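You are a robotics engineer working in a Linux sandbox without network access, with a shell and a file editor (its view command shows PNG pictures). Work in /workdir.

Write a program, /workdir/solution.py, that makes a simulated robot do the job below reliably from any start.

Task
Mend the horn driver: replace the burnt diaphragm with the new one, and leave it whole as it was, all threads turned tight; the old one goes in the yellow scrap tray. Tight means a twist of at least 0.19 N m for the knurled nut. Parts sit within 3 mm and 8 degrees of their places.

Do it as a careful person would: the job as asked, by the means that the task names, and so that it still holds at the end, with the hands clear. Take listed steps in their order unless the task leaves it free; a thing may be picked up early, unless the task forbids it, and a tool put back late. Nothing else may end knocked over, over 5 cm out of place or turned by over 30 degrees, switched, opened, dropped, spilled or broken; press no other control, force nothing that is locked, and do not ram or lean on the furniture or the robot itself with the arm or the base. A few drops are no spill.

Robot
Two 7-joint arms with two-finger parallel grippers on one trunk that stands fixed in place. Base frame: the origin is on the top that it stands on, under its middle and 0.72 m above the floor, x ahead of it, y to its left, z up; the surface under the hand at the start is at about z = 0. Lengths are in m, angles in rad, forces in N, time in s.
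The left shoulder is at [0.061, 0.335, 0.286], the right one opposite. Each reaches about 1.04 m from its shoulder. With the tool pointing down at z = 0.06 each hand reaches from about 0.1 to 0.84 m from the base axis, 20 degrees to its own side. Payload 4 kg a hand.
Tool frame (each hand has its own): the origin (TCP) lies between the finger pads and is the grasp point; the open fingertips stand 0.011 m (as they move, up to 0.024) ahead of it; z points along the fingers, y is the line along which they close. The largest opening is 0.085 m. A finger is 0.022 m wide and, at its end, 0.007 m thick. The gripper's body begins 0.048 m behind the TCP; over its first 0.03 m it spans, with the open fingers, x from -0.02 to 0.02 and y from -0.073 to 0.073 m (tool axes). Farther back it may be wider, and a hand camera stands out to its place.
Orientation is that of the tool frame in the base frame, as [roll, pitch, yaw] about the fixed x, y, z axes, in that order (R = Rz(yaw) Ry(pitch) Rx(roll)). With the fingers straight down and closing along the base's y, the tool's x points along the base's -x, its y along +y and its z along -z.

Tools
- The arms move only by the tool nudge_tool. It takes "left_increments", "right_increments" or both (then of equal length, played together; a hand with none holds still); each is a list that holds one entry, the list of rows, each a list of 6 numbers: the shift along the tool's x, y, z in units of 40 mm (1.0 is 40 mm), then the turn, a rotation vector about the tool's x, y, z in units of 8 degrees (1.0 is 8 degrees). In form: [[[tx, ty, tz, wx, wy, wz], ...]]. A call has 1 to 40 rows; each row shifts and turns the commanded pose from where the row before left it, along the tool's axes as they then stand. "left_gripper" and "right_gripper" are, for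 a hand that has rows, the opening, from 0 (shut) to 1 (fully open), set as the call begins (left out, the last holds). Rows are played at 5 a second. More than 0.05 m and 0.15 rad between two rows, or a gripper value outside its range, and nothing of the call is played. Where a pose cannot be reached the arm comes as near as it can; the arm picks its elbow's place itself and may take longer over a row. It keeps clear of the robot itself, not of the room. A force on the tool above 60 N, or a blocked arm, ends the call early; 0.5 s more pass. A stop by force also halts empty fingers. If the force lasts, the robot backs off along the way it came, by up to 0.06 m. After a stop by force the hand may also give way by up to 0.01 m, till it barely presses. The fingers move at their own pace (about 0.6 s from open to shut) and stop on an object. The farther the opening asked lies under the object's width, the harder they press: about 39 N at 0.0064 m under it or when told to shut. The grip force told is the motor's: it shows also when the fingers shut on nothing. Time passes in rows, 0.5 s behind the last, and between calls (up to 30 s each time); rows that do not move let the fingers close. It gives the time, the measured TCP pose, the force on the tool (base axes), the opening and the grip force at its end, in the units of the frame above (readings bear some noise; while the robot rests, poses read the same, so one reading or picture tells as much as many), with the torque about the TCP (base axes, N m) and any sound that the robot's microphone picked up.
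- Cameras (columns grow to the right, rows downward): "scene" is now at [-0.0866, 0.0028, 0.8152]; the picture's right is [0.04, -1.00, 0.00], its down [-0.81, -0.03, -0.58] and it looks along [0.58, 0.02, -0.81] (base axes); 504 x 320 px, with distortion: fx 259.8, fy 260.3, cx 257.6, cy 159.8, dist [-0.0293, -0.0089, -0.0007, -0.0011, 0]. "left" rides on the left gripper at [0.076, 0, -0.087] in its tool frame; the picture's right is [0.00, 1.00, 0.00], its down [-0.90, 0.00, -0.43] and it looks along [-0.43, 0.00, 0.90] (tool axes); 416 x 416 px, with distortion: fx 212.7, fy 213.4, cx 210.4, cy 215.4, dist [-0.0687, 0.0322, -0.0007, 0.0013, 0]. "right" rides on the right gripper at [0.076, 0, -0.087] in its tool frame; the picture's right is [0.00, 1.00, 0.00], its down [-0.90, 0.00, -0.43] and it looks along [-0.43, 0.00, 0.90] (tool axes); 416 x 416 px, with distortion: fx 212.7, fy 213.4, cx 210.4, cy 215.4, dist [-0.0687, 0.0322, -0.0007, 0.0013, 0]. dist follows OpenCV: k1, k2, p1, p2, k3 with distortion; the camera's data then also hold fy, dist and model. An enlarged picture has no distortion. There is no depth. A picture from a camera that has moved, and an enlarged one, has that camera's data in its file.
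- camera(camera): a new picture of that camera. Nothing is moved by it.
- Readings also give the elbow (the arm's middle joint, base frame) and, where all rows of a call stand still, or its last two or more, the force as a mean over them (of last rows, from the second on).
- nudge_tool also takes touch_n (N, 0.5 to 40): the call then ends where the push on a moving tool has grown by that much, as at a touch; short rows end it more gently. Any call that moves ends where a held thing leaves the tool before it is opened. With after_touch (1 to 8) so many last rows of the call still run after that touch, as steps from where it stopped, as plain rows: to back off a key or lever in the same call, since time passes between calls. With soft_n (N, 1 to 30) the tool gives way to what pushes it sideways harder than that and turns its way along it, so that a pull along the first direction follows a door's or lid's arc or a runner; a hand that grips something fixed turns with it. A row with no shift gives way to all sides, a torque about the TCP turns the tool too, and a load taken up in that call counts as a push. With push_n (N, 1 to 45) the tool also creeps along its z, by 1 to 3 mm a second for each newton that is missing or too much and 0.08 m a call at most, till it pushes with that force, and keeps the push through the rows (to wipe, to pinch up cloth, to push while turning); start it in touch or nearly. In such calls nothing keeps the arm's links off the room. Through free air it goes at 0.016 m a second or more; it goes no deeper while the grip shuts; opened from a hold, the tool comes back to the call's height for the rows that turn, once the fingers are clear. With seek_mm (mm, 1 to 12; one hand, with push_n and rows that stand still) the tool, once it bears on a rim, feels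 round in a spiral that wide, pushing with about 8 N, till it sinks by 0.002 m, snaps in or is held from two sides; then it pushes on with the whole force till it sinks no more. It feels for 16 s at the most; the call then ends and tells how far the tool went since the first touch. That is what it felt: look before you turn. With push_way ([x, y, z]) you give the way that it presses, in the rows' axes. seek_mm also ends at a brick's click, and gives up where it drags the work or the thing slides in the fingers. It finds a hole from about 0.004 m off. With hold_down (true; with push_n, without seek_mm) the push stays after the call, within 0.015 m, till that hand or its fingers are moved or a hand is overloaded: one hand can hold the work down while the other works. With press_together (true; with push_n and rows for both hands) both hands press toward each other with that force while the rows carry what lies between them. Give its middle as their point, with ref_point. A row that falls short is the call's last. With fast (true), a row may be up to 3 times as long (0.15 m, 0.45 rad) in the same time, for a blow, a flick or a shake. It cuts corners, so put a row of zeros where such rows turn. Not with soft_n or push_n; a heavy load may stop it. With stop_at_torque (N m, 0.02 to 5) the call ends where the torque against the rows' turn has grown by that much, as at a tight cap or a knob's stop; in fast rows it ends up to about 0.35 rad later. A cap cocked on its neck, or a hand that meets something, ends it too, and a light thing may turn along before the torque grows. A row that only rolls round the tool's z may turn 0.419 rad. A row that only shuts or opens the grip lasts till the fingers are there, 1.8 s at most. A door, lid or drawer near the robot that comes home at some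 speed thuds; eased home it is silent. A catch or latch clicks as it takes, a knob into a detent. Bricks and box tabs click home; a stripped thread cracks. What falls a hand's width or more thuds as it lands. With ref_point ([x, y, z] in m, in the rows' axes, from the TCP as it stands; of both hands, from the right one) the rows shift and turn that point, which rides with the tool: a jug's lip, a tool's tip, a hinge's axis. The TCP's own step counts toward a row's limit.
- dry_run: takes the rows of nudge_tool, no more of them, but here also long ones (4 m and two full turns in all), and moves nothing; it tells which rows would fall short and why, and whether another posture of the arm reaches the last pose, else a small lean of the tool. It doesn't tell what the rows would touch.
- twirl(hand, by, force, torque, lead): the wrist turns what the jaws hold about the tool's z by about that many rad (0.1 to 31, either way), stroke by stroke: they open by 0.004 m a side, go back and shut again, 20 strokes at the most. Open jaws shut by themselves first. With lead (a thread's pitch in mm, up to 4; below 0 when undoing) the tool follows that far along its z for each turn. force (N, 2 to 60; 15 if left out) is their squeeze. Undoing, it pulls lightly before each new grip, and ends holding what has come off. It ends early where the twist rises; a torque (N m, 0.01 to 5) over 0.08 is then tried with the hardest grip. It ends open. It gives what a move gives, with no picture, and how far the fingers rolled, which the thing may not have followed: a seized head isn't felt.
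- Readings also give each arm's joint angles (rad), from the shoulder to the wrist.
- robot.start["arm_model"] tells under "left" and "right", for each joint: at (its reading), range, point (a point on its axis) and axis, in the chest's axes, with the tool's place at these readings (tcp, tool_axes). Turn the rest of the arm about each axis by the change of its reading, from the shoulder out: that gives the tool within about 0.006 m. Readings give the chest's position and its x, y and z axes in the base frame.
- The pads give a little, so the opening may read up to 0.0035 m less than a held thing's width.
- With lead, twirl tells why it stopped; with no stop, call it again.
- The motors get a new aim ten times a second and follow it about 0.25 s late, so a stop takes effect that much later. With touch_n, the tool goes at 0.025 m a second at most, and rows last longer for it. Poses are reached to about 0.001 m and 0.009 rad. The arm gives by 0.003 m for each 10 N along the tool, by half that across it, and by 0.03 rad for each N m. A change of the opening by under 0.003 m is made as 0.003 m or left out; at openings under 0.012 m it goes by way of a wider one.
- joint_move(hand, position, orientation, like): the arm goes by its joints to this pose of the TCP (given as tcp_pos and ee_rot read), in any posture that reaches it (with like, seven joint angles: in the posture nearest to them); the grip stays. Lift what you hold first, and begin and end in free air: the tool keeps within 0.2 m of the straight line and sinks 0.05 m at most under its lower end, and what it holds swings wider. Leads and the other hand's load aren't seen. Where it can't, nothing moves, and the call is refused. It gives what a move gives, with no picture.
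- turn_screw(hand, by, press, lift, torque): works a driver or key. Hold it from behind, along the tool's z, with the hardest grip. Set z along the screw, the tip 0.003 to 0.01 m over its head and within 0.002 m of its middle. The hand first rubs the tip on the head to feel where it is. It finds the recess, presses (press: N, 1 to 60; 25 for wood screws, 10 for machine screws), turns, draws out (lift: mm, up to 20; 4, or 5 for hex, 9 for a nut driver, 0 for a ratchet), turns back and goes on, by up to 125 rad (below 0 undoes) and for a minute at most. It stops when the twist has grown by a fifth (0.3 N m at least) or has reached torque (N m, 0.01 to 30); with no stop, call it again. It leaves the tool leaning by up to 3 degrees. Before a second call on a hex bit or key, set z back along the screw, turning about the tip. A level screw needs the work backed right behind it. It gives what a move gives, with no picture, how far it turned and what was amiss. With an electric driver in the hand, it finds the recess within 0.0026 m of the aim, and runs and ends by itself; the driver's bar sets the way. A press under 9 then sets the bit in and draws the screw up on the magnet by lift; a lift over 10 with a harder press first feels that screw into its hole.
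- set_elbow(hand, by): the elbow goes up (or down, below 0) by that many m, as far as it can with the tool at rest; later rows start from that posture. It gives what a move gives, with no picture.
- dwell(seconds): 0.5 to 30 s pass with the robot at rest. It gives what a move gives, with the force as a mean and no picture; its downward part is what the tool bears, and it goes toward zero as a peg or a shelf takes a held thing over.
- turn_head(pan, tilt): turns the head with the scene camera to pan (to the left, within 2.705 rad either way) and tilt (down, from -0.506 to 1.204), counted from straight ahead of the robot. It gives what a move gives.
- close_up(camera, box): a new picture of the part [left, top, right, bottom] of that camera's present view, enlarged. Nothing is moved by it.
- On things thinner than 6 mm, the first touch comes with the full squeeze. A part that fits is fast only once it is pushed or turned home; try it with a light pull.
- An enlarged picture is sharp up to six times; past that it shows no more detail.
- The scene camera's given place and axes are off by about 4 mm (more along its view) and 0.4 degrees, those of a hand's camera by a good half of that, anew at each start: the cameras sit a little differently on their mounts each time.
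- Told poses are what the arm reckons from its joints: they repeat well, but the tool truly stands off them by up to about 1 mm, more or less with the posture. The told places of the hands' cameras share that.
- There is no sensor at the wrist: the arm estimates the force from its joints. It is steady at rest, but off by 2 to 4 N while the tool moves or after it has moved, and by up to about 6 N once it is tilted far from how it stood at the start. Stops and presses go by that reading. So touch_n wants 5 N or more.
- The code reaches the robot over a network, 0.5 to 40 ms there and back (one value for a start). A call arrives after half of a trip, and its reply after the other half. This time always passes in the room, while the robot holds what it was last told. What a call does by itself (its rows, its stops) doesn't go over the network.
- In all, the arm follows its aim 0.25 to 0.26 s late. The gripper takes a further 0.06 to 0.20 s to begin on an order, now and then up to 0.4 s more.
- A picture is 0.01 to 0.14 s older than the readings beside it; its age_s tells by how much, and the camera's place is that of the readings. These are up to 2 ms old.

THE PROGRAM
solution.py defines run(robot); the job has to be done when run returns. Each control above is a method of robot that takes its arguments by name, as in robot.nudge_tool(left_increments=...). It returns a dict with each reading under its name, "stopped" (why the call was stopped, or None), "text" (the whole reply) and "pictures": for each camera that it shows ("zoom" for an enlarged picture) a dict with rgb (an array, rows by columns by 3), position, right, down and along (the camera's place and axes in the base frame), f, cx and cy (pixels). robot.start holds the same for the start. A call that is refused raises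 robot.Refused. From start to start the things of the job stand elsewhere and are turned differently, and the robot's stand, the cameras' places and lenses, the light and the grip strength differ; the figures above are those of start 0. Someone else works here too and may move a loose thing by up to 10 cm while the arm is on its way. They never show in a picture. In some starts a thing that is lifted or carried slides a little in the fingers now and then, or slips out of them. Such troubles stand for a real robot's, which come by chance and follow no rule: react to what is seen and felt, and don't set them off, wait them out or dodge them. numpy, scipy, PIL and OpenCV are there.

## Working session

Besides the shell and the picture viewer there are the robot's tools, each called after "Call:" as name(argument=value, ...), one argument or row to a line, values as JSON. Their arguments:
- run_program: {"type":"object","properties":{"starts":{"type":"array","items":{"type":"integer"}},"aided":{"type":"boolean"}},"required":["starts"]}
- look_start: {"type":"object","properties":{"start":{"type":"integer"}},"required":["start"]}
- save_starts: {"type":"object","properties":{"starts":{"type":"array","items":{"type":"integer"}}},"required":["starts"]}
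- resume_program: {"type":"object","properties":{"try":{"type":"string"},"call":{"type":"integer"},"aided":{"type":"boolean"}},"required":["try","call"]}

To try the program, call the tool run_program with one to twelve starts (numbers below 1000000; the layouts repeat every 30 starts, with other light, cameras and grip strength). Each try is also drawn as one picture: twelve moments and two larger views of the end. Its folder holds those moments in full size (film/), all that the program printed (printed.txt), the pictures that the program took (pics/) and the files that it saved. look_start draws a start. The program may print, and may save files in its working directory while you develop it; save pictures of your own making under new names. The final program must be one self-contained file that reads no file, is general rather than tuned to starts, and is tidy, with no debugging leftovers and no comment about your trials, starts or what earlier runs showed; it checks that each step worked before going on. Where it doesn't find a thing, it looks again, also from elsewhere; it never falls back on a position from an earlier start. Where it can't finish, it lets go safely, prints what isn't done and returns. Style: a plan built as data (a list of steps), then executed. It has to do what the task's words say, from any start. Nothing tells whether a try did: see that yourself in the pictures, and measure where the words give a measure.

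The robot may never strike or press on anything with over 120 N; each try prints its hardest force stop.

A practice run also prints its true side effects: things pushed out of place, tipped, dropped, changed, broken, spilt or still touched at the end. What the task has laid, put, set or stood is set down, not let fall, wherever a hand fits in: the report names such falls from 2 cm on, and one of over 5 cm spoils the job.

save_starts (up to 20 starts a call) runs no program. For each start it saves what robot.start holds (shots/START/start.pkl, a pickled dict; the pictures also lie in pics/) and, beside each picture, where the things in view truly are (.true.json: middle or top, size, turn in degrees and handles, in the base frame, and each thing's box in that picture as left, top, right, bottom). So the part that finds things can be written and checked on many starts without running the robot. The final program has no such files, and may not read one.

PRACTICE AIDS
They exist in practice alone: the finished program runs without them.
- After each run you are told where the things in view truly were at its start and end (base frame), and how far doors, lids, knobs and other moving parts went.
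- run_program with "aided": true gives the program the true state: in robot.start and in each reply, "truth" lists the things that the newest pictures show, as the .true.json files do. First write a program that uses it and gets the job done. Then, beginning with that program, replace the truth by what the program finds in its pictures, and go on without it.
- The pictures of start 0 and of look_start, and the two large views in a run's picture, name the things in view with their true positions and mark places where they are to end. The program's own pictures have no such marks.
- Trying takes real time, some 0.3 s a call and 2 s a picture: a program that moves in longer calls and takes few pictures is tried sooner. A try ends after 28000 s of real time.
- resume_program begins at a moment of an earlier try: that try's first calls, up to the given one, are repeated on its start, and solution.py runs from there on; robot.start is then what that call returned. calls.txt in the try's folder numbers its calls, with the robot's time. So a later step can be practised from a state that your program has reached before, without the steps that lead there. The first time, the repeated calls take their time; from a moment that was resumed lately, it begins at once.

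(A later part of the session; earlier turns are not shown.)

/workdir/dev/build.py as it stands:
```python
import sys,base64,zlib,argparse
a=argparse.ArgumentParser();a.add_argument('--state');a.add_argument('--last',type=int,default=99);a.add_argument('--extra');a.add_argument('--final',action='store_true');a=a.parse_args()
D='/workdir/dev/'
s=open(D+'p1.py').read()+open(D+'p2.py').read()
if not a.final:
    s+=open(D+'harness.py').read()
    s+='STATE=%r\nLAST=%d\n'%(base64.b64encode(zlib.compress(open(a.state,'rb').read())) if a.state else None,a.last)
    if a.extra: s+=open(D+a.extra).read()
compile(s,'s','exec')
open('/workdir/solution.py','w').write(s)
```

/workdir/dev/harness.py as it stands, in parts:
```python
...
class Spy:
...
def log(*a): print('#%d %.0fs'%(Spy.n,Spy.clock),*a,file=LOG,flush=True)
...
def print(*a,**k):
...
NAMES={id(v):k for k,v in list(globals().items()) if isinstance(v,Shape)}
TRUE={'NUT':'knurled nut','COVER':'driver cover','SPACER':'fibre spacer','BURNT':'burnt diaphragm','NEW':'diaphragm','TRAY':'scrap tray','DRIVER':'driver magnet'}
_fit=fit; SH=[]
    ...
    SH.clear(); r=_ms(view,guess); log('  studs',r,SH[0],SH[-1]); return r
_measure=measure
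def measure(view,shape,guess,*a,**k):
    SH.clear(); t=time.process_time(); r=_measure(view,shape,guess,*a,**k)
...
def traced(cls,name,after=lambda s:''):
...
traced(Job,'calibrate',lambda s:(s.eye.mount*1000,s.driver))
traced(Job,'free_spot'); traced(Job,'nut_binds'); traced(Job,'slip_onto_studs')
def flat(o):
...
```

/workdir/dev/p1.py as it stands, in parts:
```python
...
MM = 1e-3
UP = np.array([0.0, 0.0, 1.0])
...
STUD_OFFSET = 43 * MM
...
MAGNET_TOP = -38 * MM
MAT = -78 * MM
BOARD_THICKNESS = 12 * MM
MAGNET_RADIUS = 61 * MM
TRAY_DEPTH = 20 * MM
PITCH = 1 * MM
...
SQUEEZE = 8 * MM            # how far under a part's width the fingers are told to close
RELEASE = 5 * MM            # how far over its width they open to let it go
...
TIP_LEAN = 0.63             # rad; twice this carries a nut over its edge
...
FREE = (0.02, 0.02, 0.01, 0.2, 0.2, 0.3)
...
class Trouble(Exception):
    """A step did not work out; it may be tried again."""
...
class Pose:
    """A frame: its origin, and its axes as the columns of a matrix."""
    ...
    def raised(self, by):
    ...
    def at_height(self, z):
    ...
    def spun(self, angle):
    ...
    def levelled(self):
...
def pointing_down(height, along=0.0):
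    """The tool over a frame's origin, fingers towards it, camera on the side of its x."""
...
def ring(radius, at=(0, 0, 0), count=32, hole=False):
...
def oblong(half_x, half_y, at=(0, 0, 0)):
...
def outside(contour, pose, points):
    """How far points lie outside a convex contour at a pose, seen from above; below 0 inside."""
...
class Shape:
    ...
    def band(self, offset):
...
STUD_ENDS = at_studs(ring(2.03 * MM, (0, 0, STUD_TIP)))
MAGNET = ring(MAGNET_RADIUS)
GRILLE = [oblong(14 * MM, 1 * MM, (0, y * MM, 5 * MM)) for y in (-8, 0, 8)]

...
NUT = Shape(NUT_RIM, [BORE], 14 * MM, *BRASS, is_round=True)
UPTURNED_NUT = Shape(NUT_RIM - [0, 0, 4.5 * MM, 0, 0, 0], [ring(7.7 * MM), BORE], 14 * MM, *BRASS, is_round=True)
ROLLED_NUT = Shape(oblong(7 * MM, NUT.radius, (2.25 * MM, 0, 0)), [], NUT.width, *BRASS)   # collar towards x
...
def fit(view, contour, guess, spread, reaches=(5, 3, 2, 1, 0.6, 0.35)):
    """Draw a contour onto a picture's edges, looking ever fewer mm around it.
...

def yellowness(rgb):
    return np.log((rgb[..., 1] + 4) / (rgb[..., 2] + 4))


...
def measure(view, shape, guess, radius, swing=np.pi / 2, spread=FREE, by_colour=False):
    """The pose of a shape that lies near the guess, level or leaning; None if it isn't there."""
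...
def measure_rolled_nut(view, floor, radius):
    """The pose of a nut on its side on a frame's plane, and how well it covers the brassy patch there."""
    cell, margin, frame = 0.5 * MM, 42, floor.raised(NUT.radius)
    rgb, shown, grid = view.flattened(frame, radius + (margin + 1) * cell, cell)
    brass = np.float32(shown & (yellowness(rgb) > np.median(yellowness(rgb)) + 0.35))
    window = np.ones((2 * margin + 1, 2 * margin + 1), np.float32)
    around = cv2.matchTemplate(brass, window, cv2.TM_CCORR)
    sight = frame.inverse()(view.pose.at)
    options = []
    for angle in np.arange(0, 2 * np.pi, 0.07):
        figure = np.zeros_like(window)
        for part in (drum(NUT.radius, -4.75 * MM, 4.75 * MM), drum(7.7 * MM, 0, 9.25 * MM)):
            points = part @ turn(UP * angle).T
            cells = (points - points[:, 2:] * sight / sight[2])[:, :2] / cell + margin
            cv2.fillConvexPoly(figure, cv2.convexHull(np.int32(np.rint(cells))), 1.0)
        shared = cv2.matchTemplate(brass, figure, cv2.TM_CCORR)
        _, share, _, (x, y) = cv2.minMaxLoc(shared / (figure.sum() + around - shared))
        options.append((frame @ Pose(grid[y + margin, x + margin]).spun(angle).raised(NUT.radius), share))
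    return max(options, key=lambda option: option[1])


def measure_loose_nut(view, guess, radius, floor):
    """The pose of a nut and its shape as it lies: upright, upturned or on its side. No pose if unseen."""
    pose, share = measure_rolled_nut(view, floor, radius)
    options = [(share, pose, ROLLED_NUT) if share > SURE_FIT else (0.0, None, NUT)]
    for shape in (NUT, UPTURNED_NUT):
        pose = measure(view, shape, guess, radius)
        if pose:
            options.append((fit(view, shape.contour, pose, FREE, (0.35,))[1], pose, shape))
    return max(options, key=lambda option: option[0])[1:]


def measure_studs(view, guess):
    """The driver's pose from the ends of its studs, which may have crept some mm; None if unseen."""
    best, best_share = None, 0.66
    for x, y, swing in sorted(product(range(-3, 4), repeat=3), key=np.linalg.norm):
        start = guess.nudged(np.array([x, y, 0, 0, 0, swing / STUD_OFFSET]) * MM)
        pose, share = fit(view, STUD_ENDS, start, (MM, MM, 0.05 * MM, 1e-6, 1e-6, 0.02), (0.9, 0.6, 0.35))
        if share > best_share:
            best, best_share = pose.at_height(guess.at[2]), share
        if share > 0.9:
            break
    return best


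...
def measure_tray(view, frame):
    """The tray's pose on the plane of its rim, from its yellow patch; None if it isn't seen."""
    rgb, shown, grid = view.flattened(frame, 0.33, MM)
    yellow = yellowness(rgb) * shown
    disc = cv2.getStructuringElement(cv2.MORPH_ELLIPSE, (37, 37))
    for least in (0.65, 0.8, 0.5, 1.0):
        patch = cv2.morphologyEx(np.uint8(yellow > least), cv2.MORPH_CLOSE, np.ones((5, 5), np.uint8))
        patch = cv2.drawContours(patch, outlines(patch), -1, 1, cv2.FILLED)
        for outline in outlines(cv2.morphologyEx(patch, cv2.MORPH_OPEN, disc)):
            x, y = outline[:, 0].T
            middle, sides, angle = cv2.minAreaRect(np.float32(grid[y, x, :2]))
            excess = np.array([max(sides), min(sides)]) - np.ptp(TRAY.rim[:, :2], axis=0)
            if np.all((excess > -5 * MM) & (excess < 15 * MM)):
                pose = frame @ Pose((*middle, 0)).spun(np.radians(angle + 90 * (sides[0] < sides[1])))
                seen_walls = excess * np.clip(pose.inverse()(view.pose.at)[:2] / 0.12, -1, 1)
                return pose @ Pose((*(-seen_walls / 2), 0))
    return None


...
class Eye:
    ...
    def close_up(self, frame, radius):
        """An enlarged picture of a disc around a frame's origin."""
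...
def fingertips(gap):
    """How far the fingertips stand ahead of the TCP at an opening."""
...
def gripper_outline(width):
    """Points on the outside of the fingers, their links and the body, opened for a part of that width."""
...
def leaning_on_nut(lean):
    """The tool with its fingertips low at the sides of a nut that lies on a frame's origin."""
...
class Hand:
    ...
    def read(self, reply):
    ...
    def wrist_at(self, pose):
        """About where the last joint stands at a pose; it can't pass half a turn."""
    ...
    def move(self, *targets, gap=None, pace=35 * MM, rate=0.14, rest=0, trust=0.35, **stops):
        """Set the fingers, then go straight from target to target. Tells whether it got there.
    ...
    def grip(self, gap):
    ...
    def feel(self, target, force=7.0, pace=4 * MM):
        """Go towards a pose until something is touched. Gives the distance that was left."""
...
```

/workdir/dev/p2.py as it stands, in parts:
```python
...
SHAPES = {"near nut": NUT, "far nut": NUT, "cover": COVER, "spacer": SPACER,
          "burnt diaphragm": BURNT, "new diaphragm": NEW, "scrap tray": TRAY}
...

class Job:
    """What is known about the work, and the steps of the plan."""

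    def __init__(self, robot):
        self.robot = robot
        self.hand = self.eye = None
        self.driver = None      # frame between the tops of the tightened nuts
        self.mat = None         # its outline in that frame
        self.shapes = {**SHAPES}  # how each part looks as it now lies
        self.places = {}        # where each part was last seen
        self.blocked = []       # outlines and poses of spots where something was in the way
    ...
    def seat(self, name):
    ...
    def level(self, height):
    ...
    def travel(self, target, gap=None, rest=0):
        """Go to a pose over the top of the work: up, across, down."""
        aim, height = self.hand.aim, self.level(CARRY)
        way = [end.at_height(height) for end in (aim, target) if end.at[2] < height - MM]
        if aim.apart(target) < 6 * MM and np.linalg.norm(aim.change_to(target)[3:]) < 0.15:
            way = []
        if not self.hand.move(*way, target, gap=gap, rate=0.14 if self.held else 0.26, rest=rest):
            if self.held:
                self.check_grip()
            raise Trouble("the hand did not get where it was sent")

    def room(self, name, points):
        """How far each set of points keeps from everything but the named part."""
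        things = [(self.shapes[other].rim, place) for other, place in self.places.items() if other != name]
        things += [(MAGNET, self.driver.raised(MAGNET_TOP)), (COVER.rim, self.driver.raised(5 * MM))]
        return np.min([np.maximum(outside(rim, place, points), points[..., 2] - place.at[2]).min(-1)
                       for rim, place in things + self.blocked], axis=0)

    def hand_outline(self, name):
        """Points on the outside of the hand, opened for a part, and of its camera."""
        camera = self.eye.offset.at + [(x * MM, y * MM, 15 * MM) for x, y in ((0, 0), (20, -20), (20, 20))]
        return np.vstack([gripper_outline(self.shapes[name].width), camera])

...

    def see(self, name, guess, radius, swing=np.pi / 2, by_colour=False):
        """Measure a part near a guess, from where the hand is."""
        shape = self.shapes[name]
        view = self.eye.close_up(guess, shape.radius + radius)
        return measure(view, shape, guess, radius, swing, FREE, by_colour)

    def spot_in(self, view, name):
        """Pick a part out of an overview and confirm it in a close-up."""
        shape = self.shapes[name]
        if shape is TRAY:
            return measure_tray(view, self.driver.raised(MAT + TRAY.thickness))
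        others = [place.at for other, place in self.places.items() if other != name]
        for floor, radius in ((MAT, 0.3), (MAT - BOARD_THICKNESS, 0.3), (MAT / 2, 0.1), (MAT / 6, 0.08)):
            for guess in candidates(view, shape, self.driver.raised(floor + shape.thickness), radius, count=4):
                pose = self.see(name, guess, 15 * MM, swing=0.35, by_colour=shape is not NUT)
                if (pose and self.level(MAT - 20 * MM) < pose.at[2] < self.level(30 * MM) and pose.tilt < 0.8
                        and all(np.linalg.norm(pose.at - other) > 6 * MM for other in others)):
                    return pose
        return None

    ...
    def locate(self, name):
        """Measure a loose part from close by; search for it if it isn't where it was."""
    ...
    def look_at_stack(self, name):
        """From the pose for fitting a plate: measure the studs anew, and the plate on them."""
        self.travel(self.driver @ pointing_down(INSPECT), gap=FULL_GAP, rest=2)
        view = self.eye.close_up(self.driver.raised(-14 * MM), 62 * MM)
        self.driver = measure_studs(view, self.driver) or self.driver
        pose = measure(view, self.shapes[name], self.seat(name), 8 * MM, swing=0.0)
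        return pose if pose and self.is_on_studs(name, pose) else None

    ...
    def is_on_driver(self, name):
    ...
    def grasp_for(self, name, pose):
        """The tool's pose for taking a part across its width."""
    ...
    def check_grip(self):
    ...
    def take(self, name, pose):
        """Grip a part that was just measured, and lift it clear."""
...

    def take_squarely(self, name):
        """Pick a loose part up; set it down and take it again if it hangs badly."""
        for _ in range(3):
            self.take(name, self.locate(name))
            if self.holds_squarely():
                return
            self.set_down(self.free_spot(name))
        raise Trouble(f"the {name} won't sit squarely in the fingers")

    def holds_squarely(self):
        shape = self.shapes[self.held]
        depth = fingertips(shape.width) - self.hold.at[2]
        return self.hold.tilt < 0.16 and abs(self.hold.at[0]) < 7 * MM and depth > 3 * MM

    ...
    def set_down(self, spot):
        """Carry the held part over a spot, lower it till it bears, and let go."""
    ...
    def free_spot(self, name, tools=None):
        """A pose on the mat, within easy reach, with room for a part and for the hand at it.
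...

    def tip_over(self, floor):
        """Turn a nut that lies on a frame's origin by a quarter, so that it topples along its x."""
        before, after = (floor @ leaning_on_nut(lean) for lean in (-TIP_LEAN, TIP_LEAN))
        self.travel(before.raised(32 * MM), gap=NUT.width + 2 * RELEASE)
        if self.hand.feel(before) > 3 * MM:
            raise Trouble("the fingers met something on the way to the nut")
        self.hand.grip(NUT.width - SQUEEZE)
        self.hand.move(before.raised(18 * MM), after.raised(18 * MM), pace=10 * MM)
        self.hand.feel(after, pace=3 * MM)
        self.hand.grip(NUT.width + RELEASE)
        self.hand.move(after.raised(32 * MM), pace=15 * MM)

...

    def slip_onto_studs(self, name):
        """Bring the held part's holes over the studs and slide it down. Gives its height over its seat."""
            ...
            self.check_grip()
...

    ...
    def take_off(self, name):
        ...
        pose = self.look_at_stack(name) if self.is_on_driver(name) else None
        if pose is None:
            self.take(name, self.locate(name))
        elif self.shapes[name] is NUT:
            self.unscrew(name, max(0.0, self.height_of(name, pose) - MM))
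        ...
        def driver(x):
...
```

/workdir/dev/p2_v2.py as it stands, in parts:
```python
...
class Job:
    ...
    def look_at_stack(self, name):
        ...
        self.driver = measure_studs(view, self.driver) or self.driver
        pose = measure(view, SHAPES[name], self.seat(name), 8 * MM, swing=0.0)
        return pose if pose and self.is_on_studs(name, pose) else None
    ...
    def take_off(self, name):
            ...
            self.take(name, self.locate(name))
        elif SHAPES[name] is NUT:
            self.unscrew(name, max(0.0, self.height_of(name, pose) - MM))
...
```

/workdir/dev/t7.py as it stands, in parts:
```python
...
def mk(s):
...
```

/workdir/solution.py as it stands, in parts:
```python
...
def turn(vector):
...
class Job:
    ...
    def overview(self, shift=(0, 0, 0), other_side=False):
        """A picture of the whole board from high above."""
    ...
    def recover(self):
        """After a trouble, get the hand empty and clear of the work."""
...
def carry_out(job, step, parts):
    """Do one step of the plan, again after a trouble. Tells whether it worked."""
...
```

View /tmp/s.png

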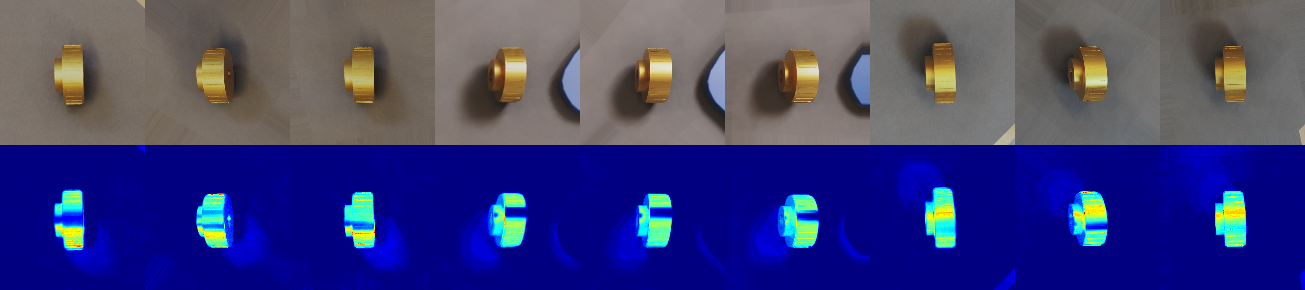

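```bash
cd /workdir/dev && python3 - <<'E'
s=open('p1.py').read()
s=s.replace('''    brass = np.float32(shown & (yellowness(rgb) > np.median(yellowness(rgb)) + 0.35))
''','''    warmth = np.log((rgb[..., 0] + 4) / (rgb[..., 2] + 4))
    brass = cv2.morphologyEx(np.float32(shown & (warmth > np.median(warmth) + 0.4)), cv2.MORPH_CLOSE, disc(15))
''')
s=s.replace('''def yellowness(rgb):
    return np.log((rgb[..., 1] + 4) / (rgb[..., 2] + 4))
''','''def disc(size):
    return cv2.getStructuringElement(cv2.MORPH_ELLIPSE, (size, size))
''').replace('''    yellow = yellowness(rgb) * shown
    disc = cv2.getStructuringElement(cv2.MORPH_ELLIPSE, (37, 37))
''','''    yellow = np.log((rgb[..., 1] + 4) / (rgb[..., 2] + 4)) * shown
''').replace("cv2.MORPH_OPEN, disc))","cv2.MORPH_OPEN, disc(37)))")
a=s.index('def measure_loose_nut');b=s.index('def measure_studs')
s=s[:a]+'''def measure_loose_nut(view, guess, radius, floor):
    """The pose of a nut and its shape as it lies: upright, upturned or on its side. No pose if unseen."""
    pose, share = measure_rolled_nut(view, floor, radius)
    options = [(min(share, 0.76), pose, ROLLED_NUT) if share > 0.68 else (0.0, None, NUT)]
    for shape in (NUT, UPTURNED_NUT):
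        pose = measure(view, shape, guess, radius)
        if pose:
            options.append((fit(view, shape.contour, pose, FREE, (0.35,))[1], pose, shape))
    return max(options, key=lambda option: option[0])[1:]


'''+s[b:]
open('p1.py','w').write(s)

s=open('p2.py').read()
s=s.replace('''

class Job:''','''
# The opening at which the fingertips hold a plate loosely by what is in its middle.
CAGES = {"cover": 52 * MM, "spacer": 8 * MM, "burnt diaphragm": 34 * MM, "new diaphragm": 34 * MM}


class Job:''',1)
a=s.index('    def room(');b=s.index('    def hand_outline')
s=s[:a]+'''    def floor_under(self, pose):
        """A level frame under a pose, on the board or on the table beside it."""
        beside = outside(self.mat, self.driver, pose.at) > BOARD_MARGIN
        return pose.levelled().at_height(self.level(MAT - BOARD_THICKNESS * beside))

    def room(self, name, points):
        """How far each set of points keeps from everything but the named part and what it lies on."""
        things = [(self.shapes[other].rim, place) for other, place in self.places.items() if other != name]
        things += [(MAGNET, self.driver.raised(MAGNET_TOP)), (STUD_ROW, self.driver)]
        if self.is_on_driver("cover") and name != "cover":
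            things.append((BOSS, self.driver.raised(5 * MM)))
        rooms = [np.maximum(outside(rim, place, points), points[..., 2] - place.at[2])
                 for rim, place in things + self.blocked]
        beside_board = outside(self.mat, self.driver, points) - BOARD_MARGIN
        rooms.append(np.where(points[..., 2] < self.level(MAT - 7 * MM), beside_board, np.inf))
        return np.min(rooms, axis=(0, -1))

'''+s[b:]
a=s.index('    def see(');b=s.index('    def spot_in')
s=s[:a]+'''    def see(self, name, guess, radius, swing=np.pi / 2, by_colour=False):
        """Measure a part near a guess, from where the hand is. Of a loose nut, note how it lies."""
        view = self.eye.close_up(guess, self.shapes[name].radius + radius)
        if SHAPES[name] is NUT and not self.held:
            pose, self.shapes[name] = measure_loose_nut(view, guess.levelled(), radius, self.floor_under(guess))
            return pose
        return measure(view, self.shapes[name], guess, radius, swing, FREE, by_colour)

'''+s[b:]
s=s.replace('''        """Pick a part out of an overview and confirm it in a close-up."""
        shape = self.shapes[name]''','''        """Pick a part out of an overview and confirm it in a close-up."""
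        shape = SHAPES[name]''').replace("radius, count=4):","radius, count=6):").replace("by_colour=shape is not NUT)","by_colour=True)")
s=s.replace("pose = measure(view, self.shapes[name], self.seat(name), 8 * MM","pose = measure(view, SHAPES[name], self.seat(name), 8 * MM")
s=s.replace("elif self.shapes[name] is NUT:","elif SHAPES[name] is NUT:")
s=s.replace('''        self.check_grip()
        for radius in (6''','''        self.check_grip()
        if self.shapes[self.held] is ROLLED_NUT:
            return
        for radius in (6''')
a=s.index('    def take_squarely');b=s.index('    def holds_squarely')
s=s[:a]+'''    def pick_up(self, name):
        """Take a loose part from where it lies, once the fingers have room beside it."""
        pose = self.locate(name)
        if name in CAGES and pose.tilt < 0.1 and not self.is_on_driver(name):
            if self.room(name, self.grasp_for(name, pose)(self.hand_outline(name))) < MM:
                self.push_clear(name, pose)
                pose = self.locate(name)
        self.take(name, pose)

    def take_squarely(self, name):
        """Pick a loose part up; set it down and take it again if it is the wrong way up or hangs badly."""
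        for _ in range(4):
            self.pick_up(name)
            if self.shapes[name] is not SHAPES[name]:
                self.set_upright(name)
            elif self.holds_squarely():
                return
            else:
                self.set_down(self.free_spot(name))
        raise Trouble(f"the {name} won't sit squarely in the fingers")

'''+s[b:]
s=s.replace('''        if pose is None:
            self.take(name, self.locate(name))''','''        if pose is None:
            self.pick_up(name)''')
a=s.index('    def tip_over');b=s.index('    def slip_onto')
s=s[:a]+'''    def set_upright(self, name):
        """Set the held nut down and topple it, a quarter turn at a time, till it stands on its collar."""
        tools = [leaning_on_nut(-TIP_LEAN), leaning_on_nut(TIP_LEAN)]
        spot = self.free_spot(name, tools)
        self.set_down(spot)
        way = 1 if self.places[name].axes[:, 0] @ spot.axes[:, 0] > 0 else -1
        for count in range(1 if self.shapes[name] is ROLLED_NUT else 2):
            floor = self.floor_under(spot) @ Pose((way * count * 4 * MM, 0, 0))
            before, after = (floor @ tool for tool in tools[::way])
            self.travel(before.raised(32 * MM), gap=NUT.width + 2 * RELEASE)
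            if self.hand.feel(before) > 3 * MM:
                raise Trouble(f"the fingers met something on the way to the {name}")
            self.hand.grip(NUT.width - SQUEEZE)
            if not self.hand.move(before.raised(14 * MM), after.raised(14 * MM), pace=10 * MM, rest=1):
                raise Trouble(f"the {name} didn't come along")
            self.hand.feel(after, pace=3 * MM)
            self.hand.grip(NUT.width + RELEASE)
            self.hand.move(after.raised(32 * MM), pace=15 * MM)

    def push_clear(self, name, pose):
        """Slide a hemmed-in plate by its middle to where the fingers fit beside it."""
        gap, rim = CAGES[name], pose(self.shapes[name].band(0) - UP * 6 * MM)
        fingers = self.grasp_for(name, pose)(self.hand_outline(name))
        tools = [pose.levelled().spun(angle) @ pointing_down(fingertips(gap)) for angle in np.arange(8) * np.pi / 4]

        def merit(push):
            tool, shift = push
            on_the_way = np.vstack([rim, tool(gripper_outline(gap - 2 * RELEASE))])
            room = self.room(name, on_the_way + np.linspace(0, shift, 5)[:, None]).min() + 8 * MM
            return (min(room, self.room(name, fingers + shift), 6 * MM)
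                    - 0.02 * np.linalg.norm(shift) - 0.3 * MM * abs(self.hand.wrist_at(tool)))

        tool, shift = max(((tool, tool.axes[:, 1] * side * distance * MM) for tool, side, distance
                           in product(tools, (-1, 1), (12, 20, 40, 60))), key=merit)
        self.travel(tool.raised(25 * MM), gap=gap)
        self.hand.feel(tool.raised(-6 * MM), force=5.0, pace=2 * MM)
        start = self.hand.aim.raised(1.5 * MM)
        end = Pose(start.at + shift, start.axes)
        self.hand.move(start, end, end.raised(25 * MM), pace=4 * MM, touch_n=12.0)
        self.places[name] = Pose(pose.at + shift, pose.axes)

'''+s[b:]
open('p2.py','w').write(s)
s=open('p1.py').read()
s=s.replace("BOARD_THICKNESS = 12 * MM\n","BOARD_THICKNESS = 12 * MM\nBOARD_MARGIN = 7 * MM\n").replace("MAGNET = ring(MAGNET_RADIUS)\n","STUD_ROW = oblong(STUD_OFFSET + 3 * MM, 3 * MM)\nMAGNET = ring(MAGNET_RADIUS)\nBOSS = ring(23 * MM)\n")
open('p1.py','w').write(s)
E
python3 t9.py | cut -c1-200; python3 t7.py 0 9 25 4; cd ..; grep -h "measure NEW" runs/017_start{1,14,24}/log.txt | grep "t-\?[1-9][0-9]\.\|,-\?[1-9][0-9]\.\|t-\?[5-9]\.\|,-\?[5-9]\." | cut -c1-190
```

```text
0 S [1] 8 S 0.92/ (1 -1 z38 y177 t0) | S 0.94/ (0 -1 z38 y177 t0) | S 0.93/ (1 -1 z38 y177 t0) | S 0.94/ (1 -2 z38 y177 t0)
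0 D [0] 8 D 0.83/0.65/0.85 (-1 -0 z24 y51 t2) | D 0.77/0.66/0.87 (-0 0 z26 y35 t1) | D 0.76/0.66/0.89 (0 0 z27 y40 t2) | D 0.77/0.64/0.96 (0 0 z26 y49 t2)
9 S [3] 8 S 0.94/ (-2 -1 z38 y179 t0) | S 0.94/ (-3 -2 z38 y179 t0) | S 0.95/ (-2 -2 z38 y179 t0) | S 0.94/ (-2 -2 z38 y179 t0)
9 D [1] 8 D 0.65/0.84 (1 2 z28 y142 t2) | D 0.67/0.83 (0 1 z26 y141 t2) | D 0.90/0.66/0.89 (0 1 z27 y144 t1) | D 0.78/0.70/0.88 (-0 1 z25 y130 t1)
9 U [0] 8 U 0.80/0.97/0.71 (2 3 z29 y129 t12) | U 0.76/0.97/0.60 (2 2 z29 y134 t13) | U 0.76/0.96 (1 2 z29 y134 t12) | U 0.76/0.97/0.67 (1 2 z29 y135 t12)
20 S [1] 8 S 0.93/ (-1 2 z38 y178 t0) | S 0.94/ (-2 2 z38 y178 t0) | S 0.93/ (-2 2 z38 y178 t0) | S 0.94/ (-1 1 z38 y178 t0)
20 D [1] 8 D 0.85/0.65/0.86 (-1 0 z23 y-141 t2) | D 0.77/0.65/0.83 (-0 1 z26 y-143 t2) | D 0.77/0.68/0.87 (-1 1 z25 y-143 t2) | D 0.77/0.65/0.94 (0 0 z25 y-142 t1)
20 U [1] 8 U 0.78/0.96 (2 1 z29 y-135 t0) | U 0.61/0.99/0.59 (1 0 z27 y-135 t0) | U 0.76/0.99/0.58 (1 0 z27 y-135 t0) | U 0.76/0.99/0.54 (0 0 z27 y-135 t0)
18.634669303894043
#11 9s   measure NEW (429.2 110.0 20.0 y-5.2 t0.0,-0.0) -> (429.9 111.1 19.3 y-3.8 t0.5,20.2) [0.86] [([0.427, 0.106], [-0.001, 0.033], 176.0, 20)] cpu0.1
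#241 401s   measure NEW (429.9 111.1 19.3 y-3.8 t0.5,20.2) -> (427.4 105.9 17.1 y-3.7 t-0.5,19.9) [0.9] [([0.427, 0.106], [-0.001, 0.033], 176.0, 20)] cpu0.1
#246 409s   measure NEW (427.4 106.1 105.3 y-3.8 t-0.5,19.9) -> (427.2 106.4 105.1 y-3.9 t-0.2,17.7) [0.83] [([0.427, 0.106], [0.088, 0.12], 176.0, 17)] cpu0.0
#18 10s   measure NEW (470.2 100.9 20.0 y14.8 t0.0,-0.0) -> (471.1 102.3 18.9 y14.9 t0.3,20.2) [0.9] [([0.474, 0.102], [-0.004, 0.038], 15.0, 21)] cpu0.0
#244 396s   measure NEW (471.1 102.3 18.9 y14.9 t0.3,20.2) -> (473.7 102.5 18.6 y15.2 t0.3,20.6) [0.96] [([0.474, 0.102], [-0.004, 0.038], 15.0, 20)] cpu0.1
#249 403s   measure NEW (473.6 102.6 105.3 y15.2 t0.3,20.6) -> (473.5 102.6 103.9 y15.1 t0.0,19.8) [0.82] [([0.474, 0.103], [0.083, 0.124], 15.0, 20)] cpu0.0
#11 11s   measure NEW (406.3 127.5 20.0 y165.2 t0.0,-0.0) -> (410.0 128.5 15.3 y169.7 t9.9,0.3) [0.96] [([0.414, 0.126], [-0.001, 0.033], 169.0, 9)] cpu0.1
#237 388s   measure NEW (410.0 128.5 15.3 y169.7 t9.9,0.3) -> (414.3 126.1 17.0 y169.7 t9.4,-0.1) [0.93] [([0.415, 0.126], [-0.001, 0.033], 169.0, 9)] cpu0.1
#242 396s   measure NEW (414.4 125.6 105.5 y169.7 t9.4,-0.0) -> (414.1 126.4 105.5 y169.8 t9.5,-0.2) [0.81] [([0.415, 0.126], [0.088, 0.122], 170.0, 9)] cpu0.0
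```

```bash
cd /workdir/dev && cat > x5.py <<'E'
def short(nm): return [(t['centre'],t['yaw'],t['tilt']) for t in Spy.last.get('truth',[]) if t['name']==nm]
def shove(job,name,pose,shift):
    gap=CAGES[name]; a=np.arctan2(shift[1],shift[0])
    tool=min([Pose(pose.at).spun(a+s*np.pi/2)@pointing_down(fingertips(gap)) for s in (-1,1)],key=lambda t:abs(job.hand.wrist_at(t)))
    job.travel(tool.raised(25*MM),gap=gap); job.hand.feel(tool.raised(-6*MM),force=5,pace=2*MM)
    st=job.hand.aim.raised(1.5*MM); job.hand.move(st,Pose(st.at+shift,st.axes),pace=4*MM,touch_n=5); job.hand.move(job.hand.aim.raised(30*MM))
    job.places[name]=Pose(pose.at+shift,pose.axes)
def _put(job,name): job.set_down(job.free_spot(name))
def _fetch(job,name): job.take_squarely(name); _put(job,name)
def _hem(job,name,k):
    job.take_squarely(name); lo=job.mat.min(0); hi=job.mat.max(0)
    if k=='edge':
        if abs(job.driver.yaw)<.5: spot=job.driver@Pose((-.08,lo[1]-.007-.026-.018,MAT-.004)); d=(0,.017,0)
        else: spot=job.driver@Pose((.06,lo[1]-.007-.026-.018,MAT-.004)); d=(0,.017,0)
    job.set_down(spot); shove(job,name,job.locate(name),job.driver.axes@d)
Job.fetch=_fetch; Job.hem=_hem
def extra(job,robot):
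    rng=np.random.default_rng(int(robot.start['right_tcp_pos'][0]*1e4))
    name='new diaphragm'
    log('RESULT hem',carry_out(job,'hem',[name,'edge']))
    log('RESULT fetch',carry_out(job,'fetch',[name]))
    name='near nut'
    for i in range(6):
        ok=carry_out(job,'take_squarely',[name]); log('RESULT nut',ok,short('knurled nut'))
        if not ok: return
        if i==5: break
        s=1 if abs(job.driver.yaw)<.5 else -1
        p=Pose(job.driver((s*rng.uniform(-.17,-.09),s*rng.uniform(-.05,.11),rng.uniform(-.01,.02))),turn((*rng.uniform(-.5,.5,2),0))@job.hand.aim.axes)
        try: job.travel(p,rest=1)
        except Trouble: pass
        job.hand.grip(45*MM); job.hand.grip(18*MM); job.recover(); job.overview(); log('RESULT dropped',short('knurled nut'))
    _put(job,name)
E
python3 - <<'E'
s=open('harness.py').read()
s=s.replace("TRUE={'NUT':'knurled nut',","TRUE={'NUT':'knurled nut','UPTURNED_NUT':'',")
s=s.replace("_measure=measure\n","""_mr=measure_rolled_nut
def measure_rolled_nut(*a):
    r=_mr(*a); log('  rolled',r); return r
_measure=measure
""")
s=s.replace("traced(Job,'free_spot');","traced(Job,'free_spot'); traced(Job,'push_clear'); traced(Job,'set_upright');")
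open('harness.py','w').write(s)
E
python3 build.py --last 3 --extra x5.py; cat > t11.py <<'E'
from t7 import *
Pose.__repr__=lambda s:'(%.0f %.0f %.0f y%.0f)'%(*(s.at*1000),np.degrees(s.yaw))
j=mk(0); j.places['near nut']=j.free_spot('near nut'); n='new diaphragm'
j.travel=lambda t,**k:print('   tool',t,end=' '); j.hand.feel=j.hand.move=lambda *a,**k:0
for x,y,z,yaw in((-80,188,-4,0),(-80,192,-4,10),(-80,200,-4,30),(-80,205,-4,45),(-89,0,8,90),(-100,10,8,80),(0,90,8,0),(22,110,8,90),(-150,78,8,0)):
    p=j.driver@Pose((x*MM,y*MM,MAT+z*MM)).spun(np.radians(yaw)); j.places[n]=p
    rm=lambda p:round(1000*j.room(n,j.grasp_for(n,p)(j.hand_outline(n))),1)
    print(p,rm(p),end=''); j.push_clear(n,p); print(j.places[n],rm(j.places[n]))
E
python3 t11.py; python3 -m pyflakes ../solution.py 2>&1 | head
```

```text
(435 118 8 y0) -9.8   tool (435 118 56 y0) (435 138 8 y0) 10.2
(435 122 8 y10) -7.1   tool (435 122 56 y10) (432 142 8 y10) 12.6
(435 130 8 y30) 1.8   tool (435 130 56 y30) (429 140 8 y30) 12.2
(435 135 8 y45) 10.5   tool (435 135 56 y45) (427 143 8 y45) 19.0
(426 -70 20 y90) -17.7   tool (426 -70 68 y45) (384 -28 20 y90) 13.0
(415 -60 20 y80) -11.0   tool (415 -60 68 y35) (392 -27 20 y80) 6.0
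(515 20 20 y0) -12.3   tool (515 20 68 y45) (487 48 20 y0) 5.4
(537 40 20 y90) -9.3   tool (537 40 68 y45) (509 68 20 y90) 12.0
(365 8 20 y0) -9.7   tool (365 8 68 y45) (393 -20 20 y0) 16.2
python3.13: No module named pyflakes
```

```bash
cd /workdir/dev && python3 - <<'E'
s=open('x5.py').read()
a=s.index("    if k=='edge':");b=s.index("    job.set_down(spot); shove")
s=s[:a]+"    s=1 if abs(job.driver.yaw)<.5 else -1\n    spot=job.driver@Pose((-.08*s,s*(.16+.026+.018),MAT-.004)); d=(0,-.021*s,0)\n"+s[b:]
open('x5.py','w').write(s)
E
python3 build.py --last 3 --extra x5.py
```

```text
(no output)
```

Call:
run_program(
  starts=[29,10,22],
  aided=true,
)

```text
start 29: the program ran to its end; ended at 299 s after 180 calls; force stops 0; side effects: hd nut is still touched; picture: runs/020_start29/film.png
truly, at the start (base frame, m): diaphragm middle [0.248, 0.152, 0.019], turned -109.0 degrees; fibre spacer middle [0.23, -0.015, 0.064], turned -90.0 degrees; driver cover middle [0.23, -0.015, 0.081], turned -90.0 degrees; knurled nut middle [0.23, 0.028, 0.083], turned -90.0 degrees; knurled nut middle [0.23, -0.058, 0.083], turned -90.0 degrees; burnt diaphragm middle [0.23, -0.015, 0.059], turned -90.0 degrees; yellow scrap tray top [0.338, -0.14, 0.016], turned -90.0 degrees; driver leaflet middle [0.571, -0.031, 0.133], turned -94.0 degrees; scrap tray middle [0.338, -0.14, 0.024], turned -90.0 degrees; driver magnet middle [0.23, -0.015, 0.051], turned -90.0 degrees; driver job board middle [0.26, -0.015, 0.006], turned -90.0 degrees; yellow duster middle [0.401, -0.411, 0.017], its own corners [[0.402, -0.505, 0.001], [0.387, -0.399, 0.001], [0.468, -0.315, 0.001], [0.467, -0.492, 0.001]], 30% lying open; teal t-shirt middle [0.462, 0.362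, 0.026], its own corners (two of the hem, then the upper outer ends) [[0.568, 0.31, 0.002], [0.474, 0.405, 0.002], [0.471, 0.374, 0.006], [0.506, 0.273, 0.001]], the middle of its top edge [0.396, 0.377, 0.004], 22% lying open
truly, at the end (base frame, m): diaphragm middle [0.434, 0.055, 0.007], turned -89.0 degrees; fibre spacer middle [0.23, -0.015, 0.064], turned -90.0 degrees; driver cover middle [0.23, -0.015, 0.081], turned -90.0 degrees; knurled nut middle [0.23, 0.028, 0.083], turned -90.0 degrees; knurled nut middle [0.225, 0.076, 0.106], turned 47.0 degrees; burnt diaphragm middle [0.23, -0.015, 0.059], turned -90.0 degrees; yellow scrap tray top [0.338, -0.14, 0.016], turned -90.0 degrees; driver magnet middle [0.23, -0.015, 0.051], turned -90.0 degrees; driver job board middle [0.26, -0.015, 0.006], turned -90.0 degrees; scrap tray middle [0.338, -0.14, 0.024], turned -90.0 degrees; driver leaflet middle [0.575, -0.032, 0.133], turned -94.0 degrees; teal t-shirt middle [0.462, 0.362, 0.026], its own corners (two of the hem, then the upper outer ends) [[0.568, 0.31, 0.002], [0.474, 0.405, 0.002], [0.471, 0.374, 0.006], [0.506, 0.273, 0.001]], the middle of its top edge [0.396, 0.377, 0.004], 22% lying open
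fetch new diaphragm: the fingers met something on the way to the new diaphragm
fetch new diaphragm: the fingers met something on the way to the new diaphragm
fetch new diaphragm: the fingers met something on the way to the new diaphragm
fetch new diaphragm: the fingers met something on the way to the new diaphragm
fetch new diaphragm: the fingers met something on the way to the new diaphragm
 guess, radius, swing, FREE, by_colour)
  File "solution.py", line 1289, in measure
    SH.clear(); t=time.process_time(); r=_measure(view,shape,guess,*a,**k)
                                         ~~~~~~~~^^^^^^^^^^^^^^^^^^^^^^^^^
  File "solution.py", line 375, in measure
    for start in candidates(view, shape, guess @ Pose((0, 0, 0), turn(lean)), radius, swing):
                 ~~~~~~~~~~^^^^^^^^^^^^^^^^^^^^^^^^^^^^^^^^^^^^^^^^^^^^^^^^^^^^^^^^^^^^^^^^^
  File "solution.py", line 356, in candidates
    np.add.at(template[..., layer], (y, x), value / len(where))
    ~~~~~~~~~^^^^^^^^^^^^^^^^^^^^^^^^^^^^^^^^^^^^^^^^^^^^^^^^^^
IndexError: index 27 is out of bounds for axis 1 with size 27

start 10: the program ran to its end; ended at 421 s after 248 calls; force stops 0; side effects: hd nut is still touched; picture: runs/020_start10/film.png
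truly, at the start (base frame, m): diaphragm middle [0.326, -0.04, 0.019], turned -175.0 degrees; fibre spacer middle [0.515, -0.07, 0.064], turned 0.0 degrees; driver cover middle [0.515, -0.07, 0.081], turned 0.0 degrees; knurled nut middle [0.472, -0.07, 0.083], turned 0.0 degrees; knurled nut middle [0.558, -0.07, 0.083], turned 0.0 degrees; burnt diaphragm middle [0.515, -0.07, 0.059], turned 0.0 degrees; yellow scrap tray top [0.64, 0.038, 0.016], turned 0.0 degrees; driver leaflet middle [0.542, 0.273, 0.133], turned -4.0 degrees; driver magnet middle [0.515, -0.07, 0.051], turned 0.0 degrees; driver job board middle [0.515, -0.04, 0.006], turned 0.0 degrees; teal t-shirt middle [0.138, 0.162, 0.026], its own corners (two of the hem, then the upper outer ends) [[0.19, 0.268, 0.002], [0.095, 0.174, 0.002], [0.126, 0.171, 0.006], [0.227, 0.206, 0.001]], the middle of its top edge [0.123, 0.096, 0.004], 22% lying open; scrap tray middle [0.64, 0.038, 0.024], turned 0.0 degrees
truly, at the end (base frame, m): diaphragm middle [0.352, -0.037, 0.019], turned -90.0 degrees; fibre spacer middle [0.515, -0.071, 0.064], turned 0.0 degrees; driver cover middle [0.515, -0.071, 0.081], turned 0.0 degrees; knurled nut middle [0.4, 0.043, 0.045], turned 3.0 degrees; knurled nut middle [0.558, -0.07, 0.083], turned 0.0 degrees; burnt diaphragm middle [0.515, -0.071, 0.059], turned 0.0 degrees; yellow scrap tray top [0.64, 0.038, 0.016], turned 0.0 degrees; driver job board middle [0.515, -0.04, 0.006], turned 0.0 degrees; driver magnet middle [0.515, -0.071, 0.051], turned 0.0 degrees; scrap tray middle [0.64, 0.038, 0.024], turned 0.0 degrees; driver leaflet middle [0.542, 0.273, 0.133], turned -4.0 degrees; teal t-shirt middle [0.138, 0.162, 0.026], its own corners (two of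 the hem, then the upper outer ends) [[0.19, 0.268, 0.002], [0.095, 0.174, 0.002], [0.126, 0.171, 0.006], [0.227, 0.206, 0.001]], the middle of its top edge [0.123, 0.096, 0.004], 22% lying open
fetch new diaphragm: the fingers met something on the way to the new diaphragm
take_squarely near nut: the near nut is not in the fingers
take_squarely near nut: the near nut can't be made out in the fingers
take_squarely near nut: the near nut didn't come along
take_squarely near nut: the near nut can't be made out in the fingers
 guess, radius, swing, FREE, by_colour)
  File "solution.py", line 1289, in measure
    SH.clear(); t=time.process_time(); r=_measure(view,shape,guess,*a,**k)
                                         ~~~~~~~~^^^^^^^^^^^^^^^^^^^^^^^^^
  File "solution.py", line 375, in measure
    for start in candidates(view, shape, guess @ Pose((0, 0, 0), turn(lean)), radius, swing):
                 ~~~~~~~~~~^^^^^^^^^^^^^^^^^^^^^^^^^^^^^^^^^^^^^^^^^^^^^^^^^^^^^^^^^^^^^^^^^
  File "solution.py", line 356, in candidates
    np.add.at(template[..., layer], (y, x), value / len(where))
    ~~~~~~~~~^^^^^^^^^^^^^^^^^^^^^^^^^^^^^^^^^^^^^^^^^^^^^^^^^^
IndexError: index 27 is out of bounds for axis 1 with size 27

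start 22: the program ran to its end; ended at 369 s after 235 calls; force stops 0; side effects: hd nut is still touched; picture: runs/020_start22/film.png
truly, at the start (base frame, m): diaphragm middle [0.402, 0.069, 0.019], turned 176.0 degrees; fibre spacer middle [0.515, -0.07, 0.064], turned 0.0 degrees; driver cover middle [0.515, -0.07, 0.081], turned 0.0 degrees; knurled nut middle [0.472, -0.07, 0.083], turned 0.0 degrees; knurled nut middle [0.558, -0.07, 0.083], turned 0.0 degrees; burnt diaphragm middle [0.515, -0.07, 0.059], turned 0.0 degrees; yellow scrap tray top [0.64, 0.038, 0.016], turned 0.0 degrees; driver leaflet middle [0.554, 0.279, 0.133], turned 2.0 degrees; driver magnet middle [0.515, -0.07, 0.051], turned 0.0 degrees; driver job board middle [0.515, -0.04, 0.006], turned 0.0 degrees; scrap tray middle [0.64, 0.038, 0.024], turned 0.0 degrees; teal t-shirt middle [0.138, 0.162, 0.026], its own corners (two of the hem, then the upper outer ends) [[0.19, 0.268, 0.002], [0.095, 0.174, 0.002], [0.126, 0.171, 0.006], [0.227, 0.206, 0.001]], the middle of its top edge [0.123, 0.096, 0.004], 22% lying open
truly, at the end (base frame, m): diaphragm middle [0.355, -0.094, 0.019], turned -90.0 degrees; fibre spacer middle [0.515, -0.071, 0.064], turned 0.0 degrees; driver cover middle [0.515, -0.071, 0.081], turned 0.0 degrees; knurled nut middle [0.355, 0.046, 0.048], turned -60.0 degrees; knurled nut middle [0.558, -0.07, 0.083], turned 0.0 degrees; burnt diaphragm middle [0.515, -0.071, 0.059], turned 0.0 degrees; yellow scrap tray top [0.64, 0.038, 0.016], turned 0.0 degrees; driver job board middle [0.515, -0.04, 0.006], turned 0.0 degrees; driver magnet middle [0.515, -0.071, 0.051], turned 0.0 degrees; teal t-shirt middle [0.138, 0.162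, 0.026], its own corners (two of the hem, then the upper outer ends) [[0.19, 0.268, 0.002], [0.095, 0.174, 0.002], [0.126, 0.171, 0.006], [0.227, 0.206, 0.001]], the middle of its top edge [0.123, 0.096, 0.004], 22% lying open; scrap tray middle [0.64, 0.038, 0.024], turned 0.0 degrees; driver leaflet middle [0.554, 0.28, 0.133], turned 2.0 degrees
fetch new diaphragm: the new diaphragm is not in the fingers
take_squarely near nut: the near nut is not in the fingers
take_squarely near nut: the near nut can't be made out in the fingers
take_squarely near nut: the near nut can't be made out in the fingers
take_squarely near nut: the near nut can't be made out in the fingers
take_squarely near nut: the near nut can't be made out in the fingers
finished; real 569
```

```bash
cd /workdir; for r in runs/020_*; do echo $r; grep "RESULT\|push_clear\|set_upright" $r/log.txt | sed -e 's/, 0.083\], [-0-9.]*, 0)//' | cut -c1-120; done
```

```text
runs/020_start10
#133 210s RESULT hem True
#138 223s   push_clear new diaphragm (433.6 120.4 7.1 y-0.0 t0.9,-1.1) -> None 
#156 256s RESULT fetch True
#163 268s RESULT nut True [([0.352, 0.054, 0.104], 42.0, 0), ([0.558, -0.07]
#169 278s RESULT dropped [([0.401, -0.063, 0.019], -21.0, 180), ([0.558, -0.07]
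    ok=carry_out(job,'take_squarely',[name]); log('RESULT nut',ok,short('knurled nut'))
    self.set_upright(name)
  File "solution.py", line 944, in set_upright
runs/020_start22
#133 207s RESULT hem True
#138 220s   push_clear new diaphragm (434.2 120.6 6.6 y0.2 t0.1,2.9) -> None 
#159 255s RESULT fetch True
#166 265s RESULT nut True [([0.355, 0.016, 0.103], 78.0, 0), ([0.558, -0.07]
#172 274s RESULT dropped [([0.379, -0.019, 0.019], -168.0, 180), ([0.558, -0.07]
#235 368s RESULT nut False [([0.355, 0.046, 0.048], -60.0, 178), ([0.558, -0.07]
runs/020_start29
#126 205s RESULT hem True
#131 218s   push_clear new diaphragm (420.8 66.5 8.0 y90.1 t0.2,-0.5) -> None 
#155 261s RESULT fetch False
#162 272s RESULT nut True [([0.23, 0.028, ([0.344, 0.148, 0.104], 3.0, 0)]
#168 283s RESULT dropped [([0.23, 0.028, ([0.226, 0.076, 0.019], 47.0, 180)]
    ok=carry_out(job,'take_squarely',[name]); log('RESULT nut',ok,short('knurled nut'))
```

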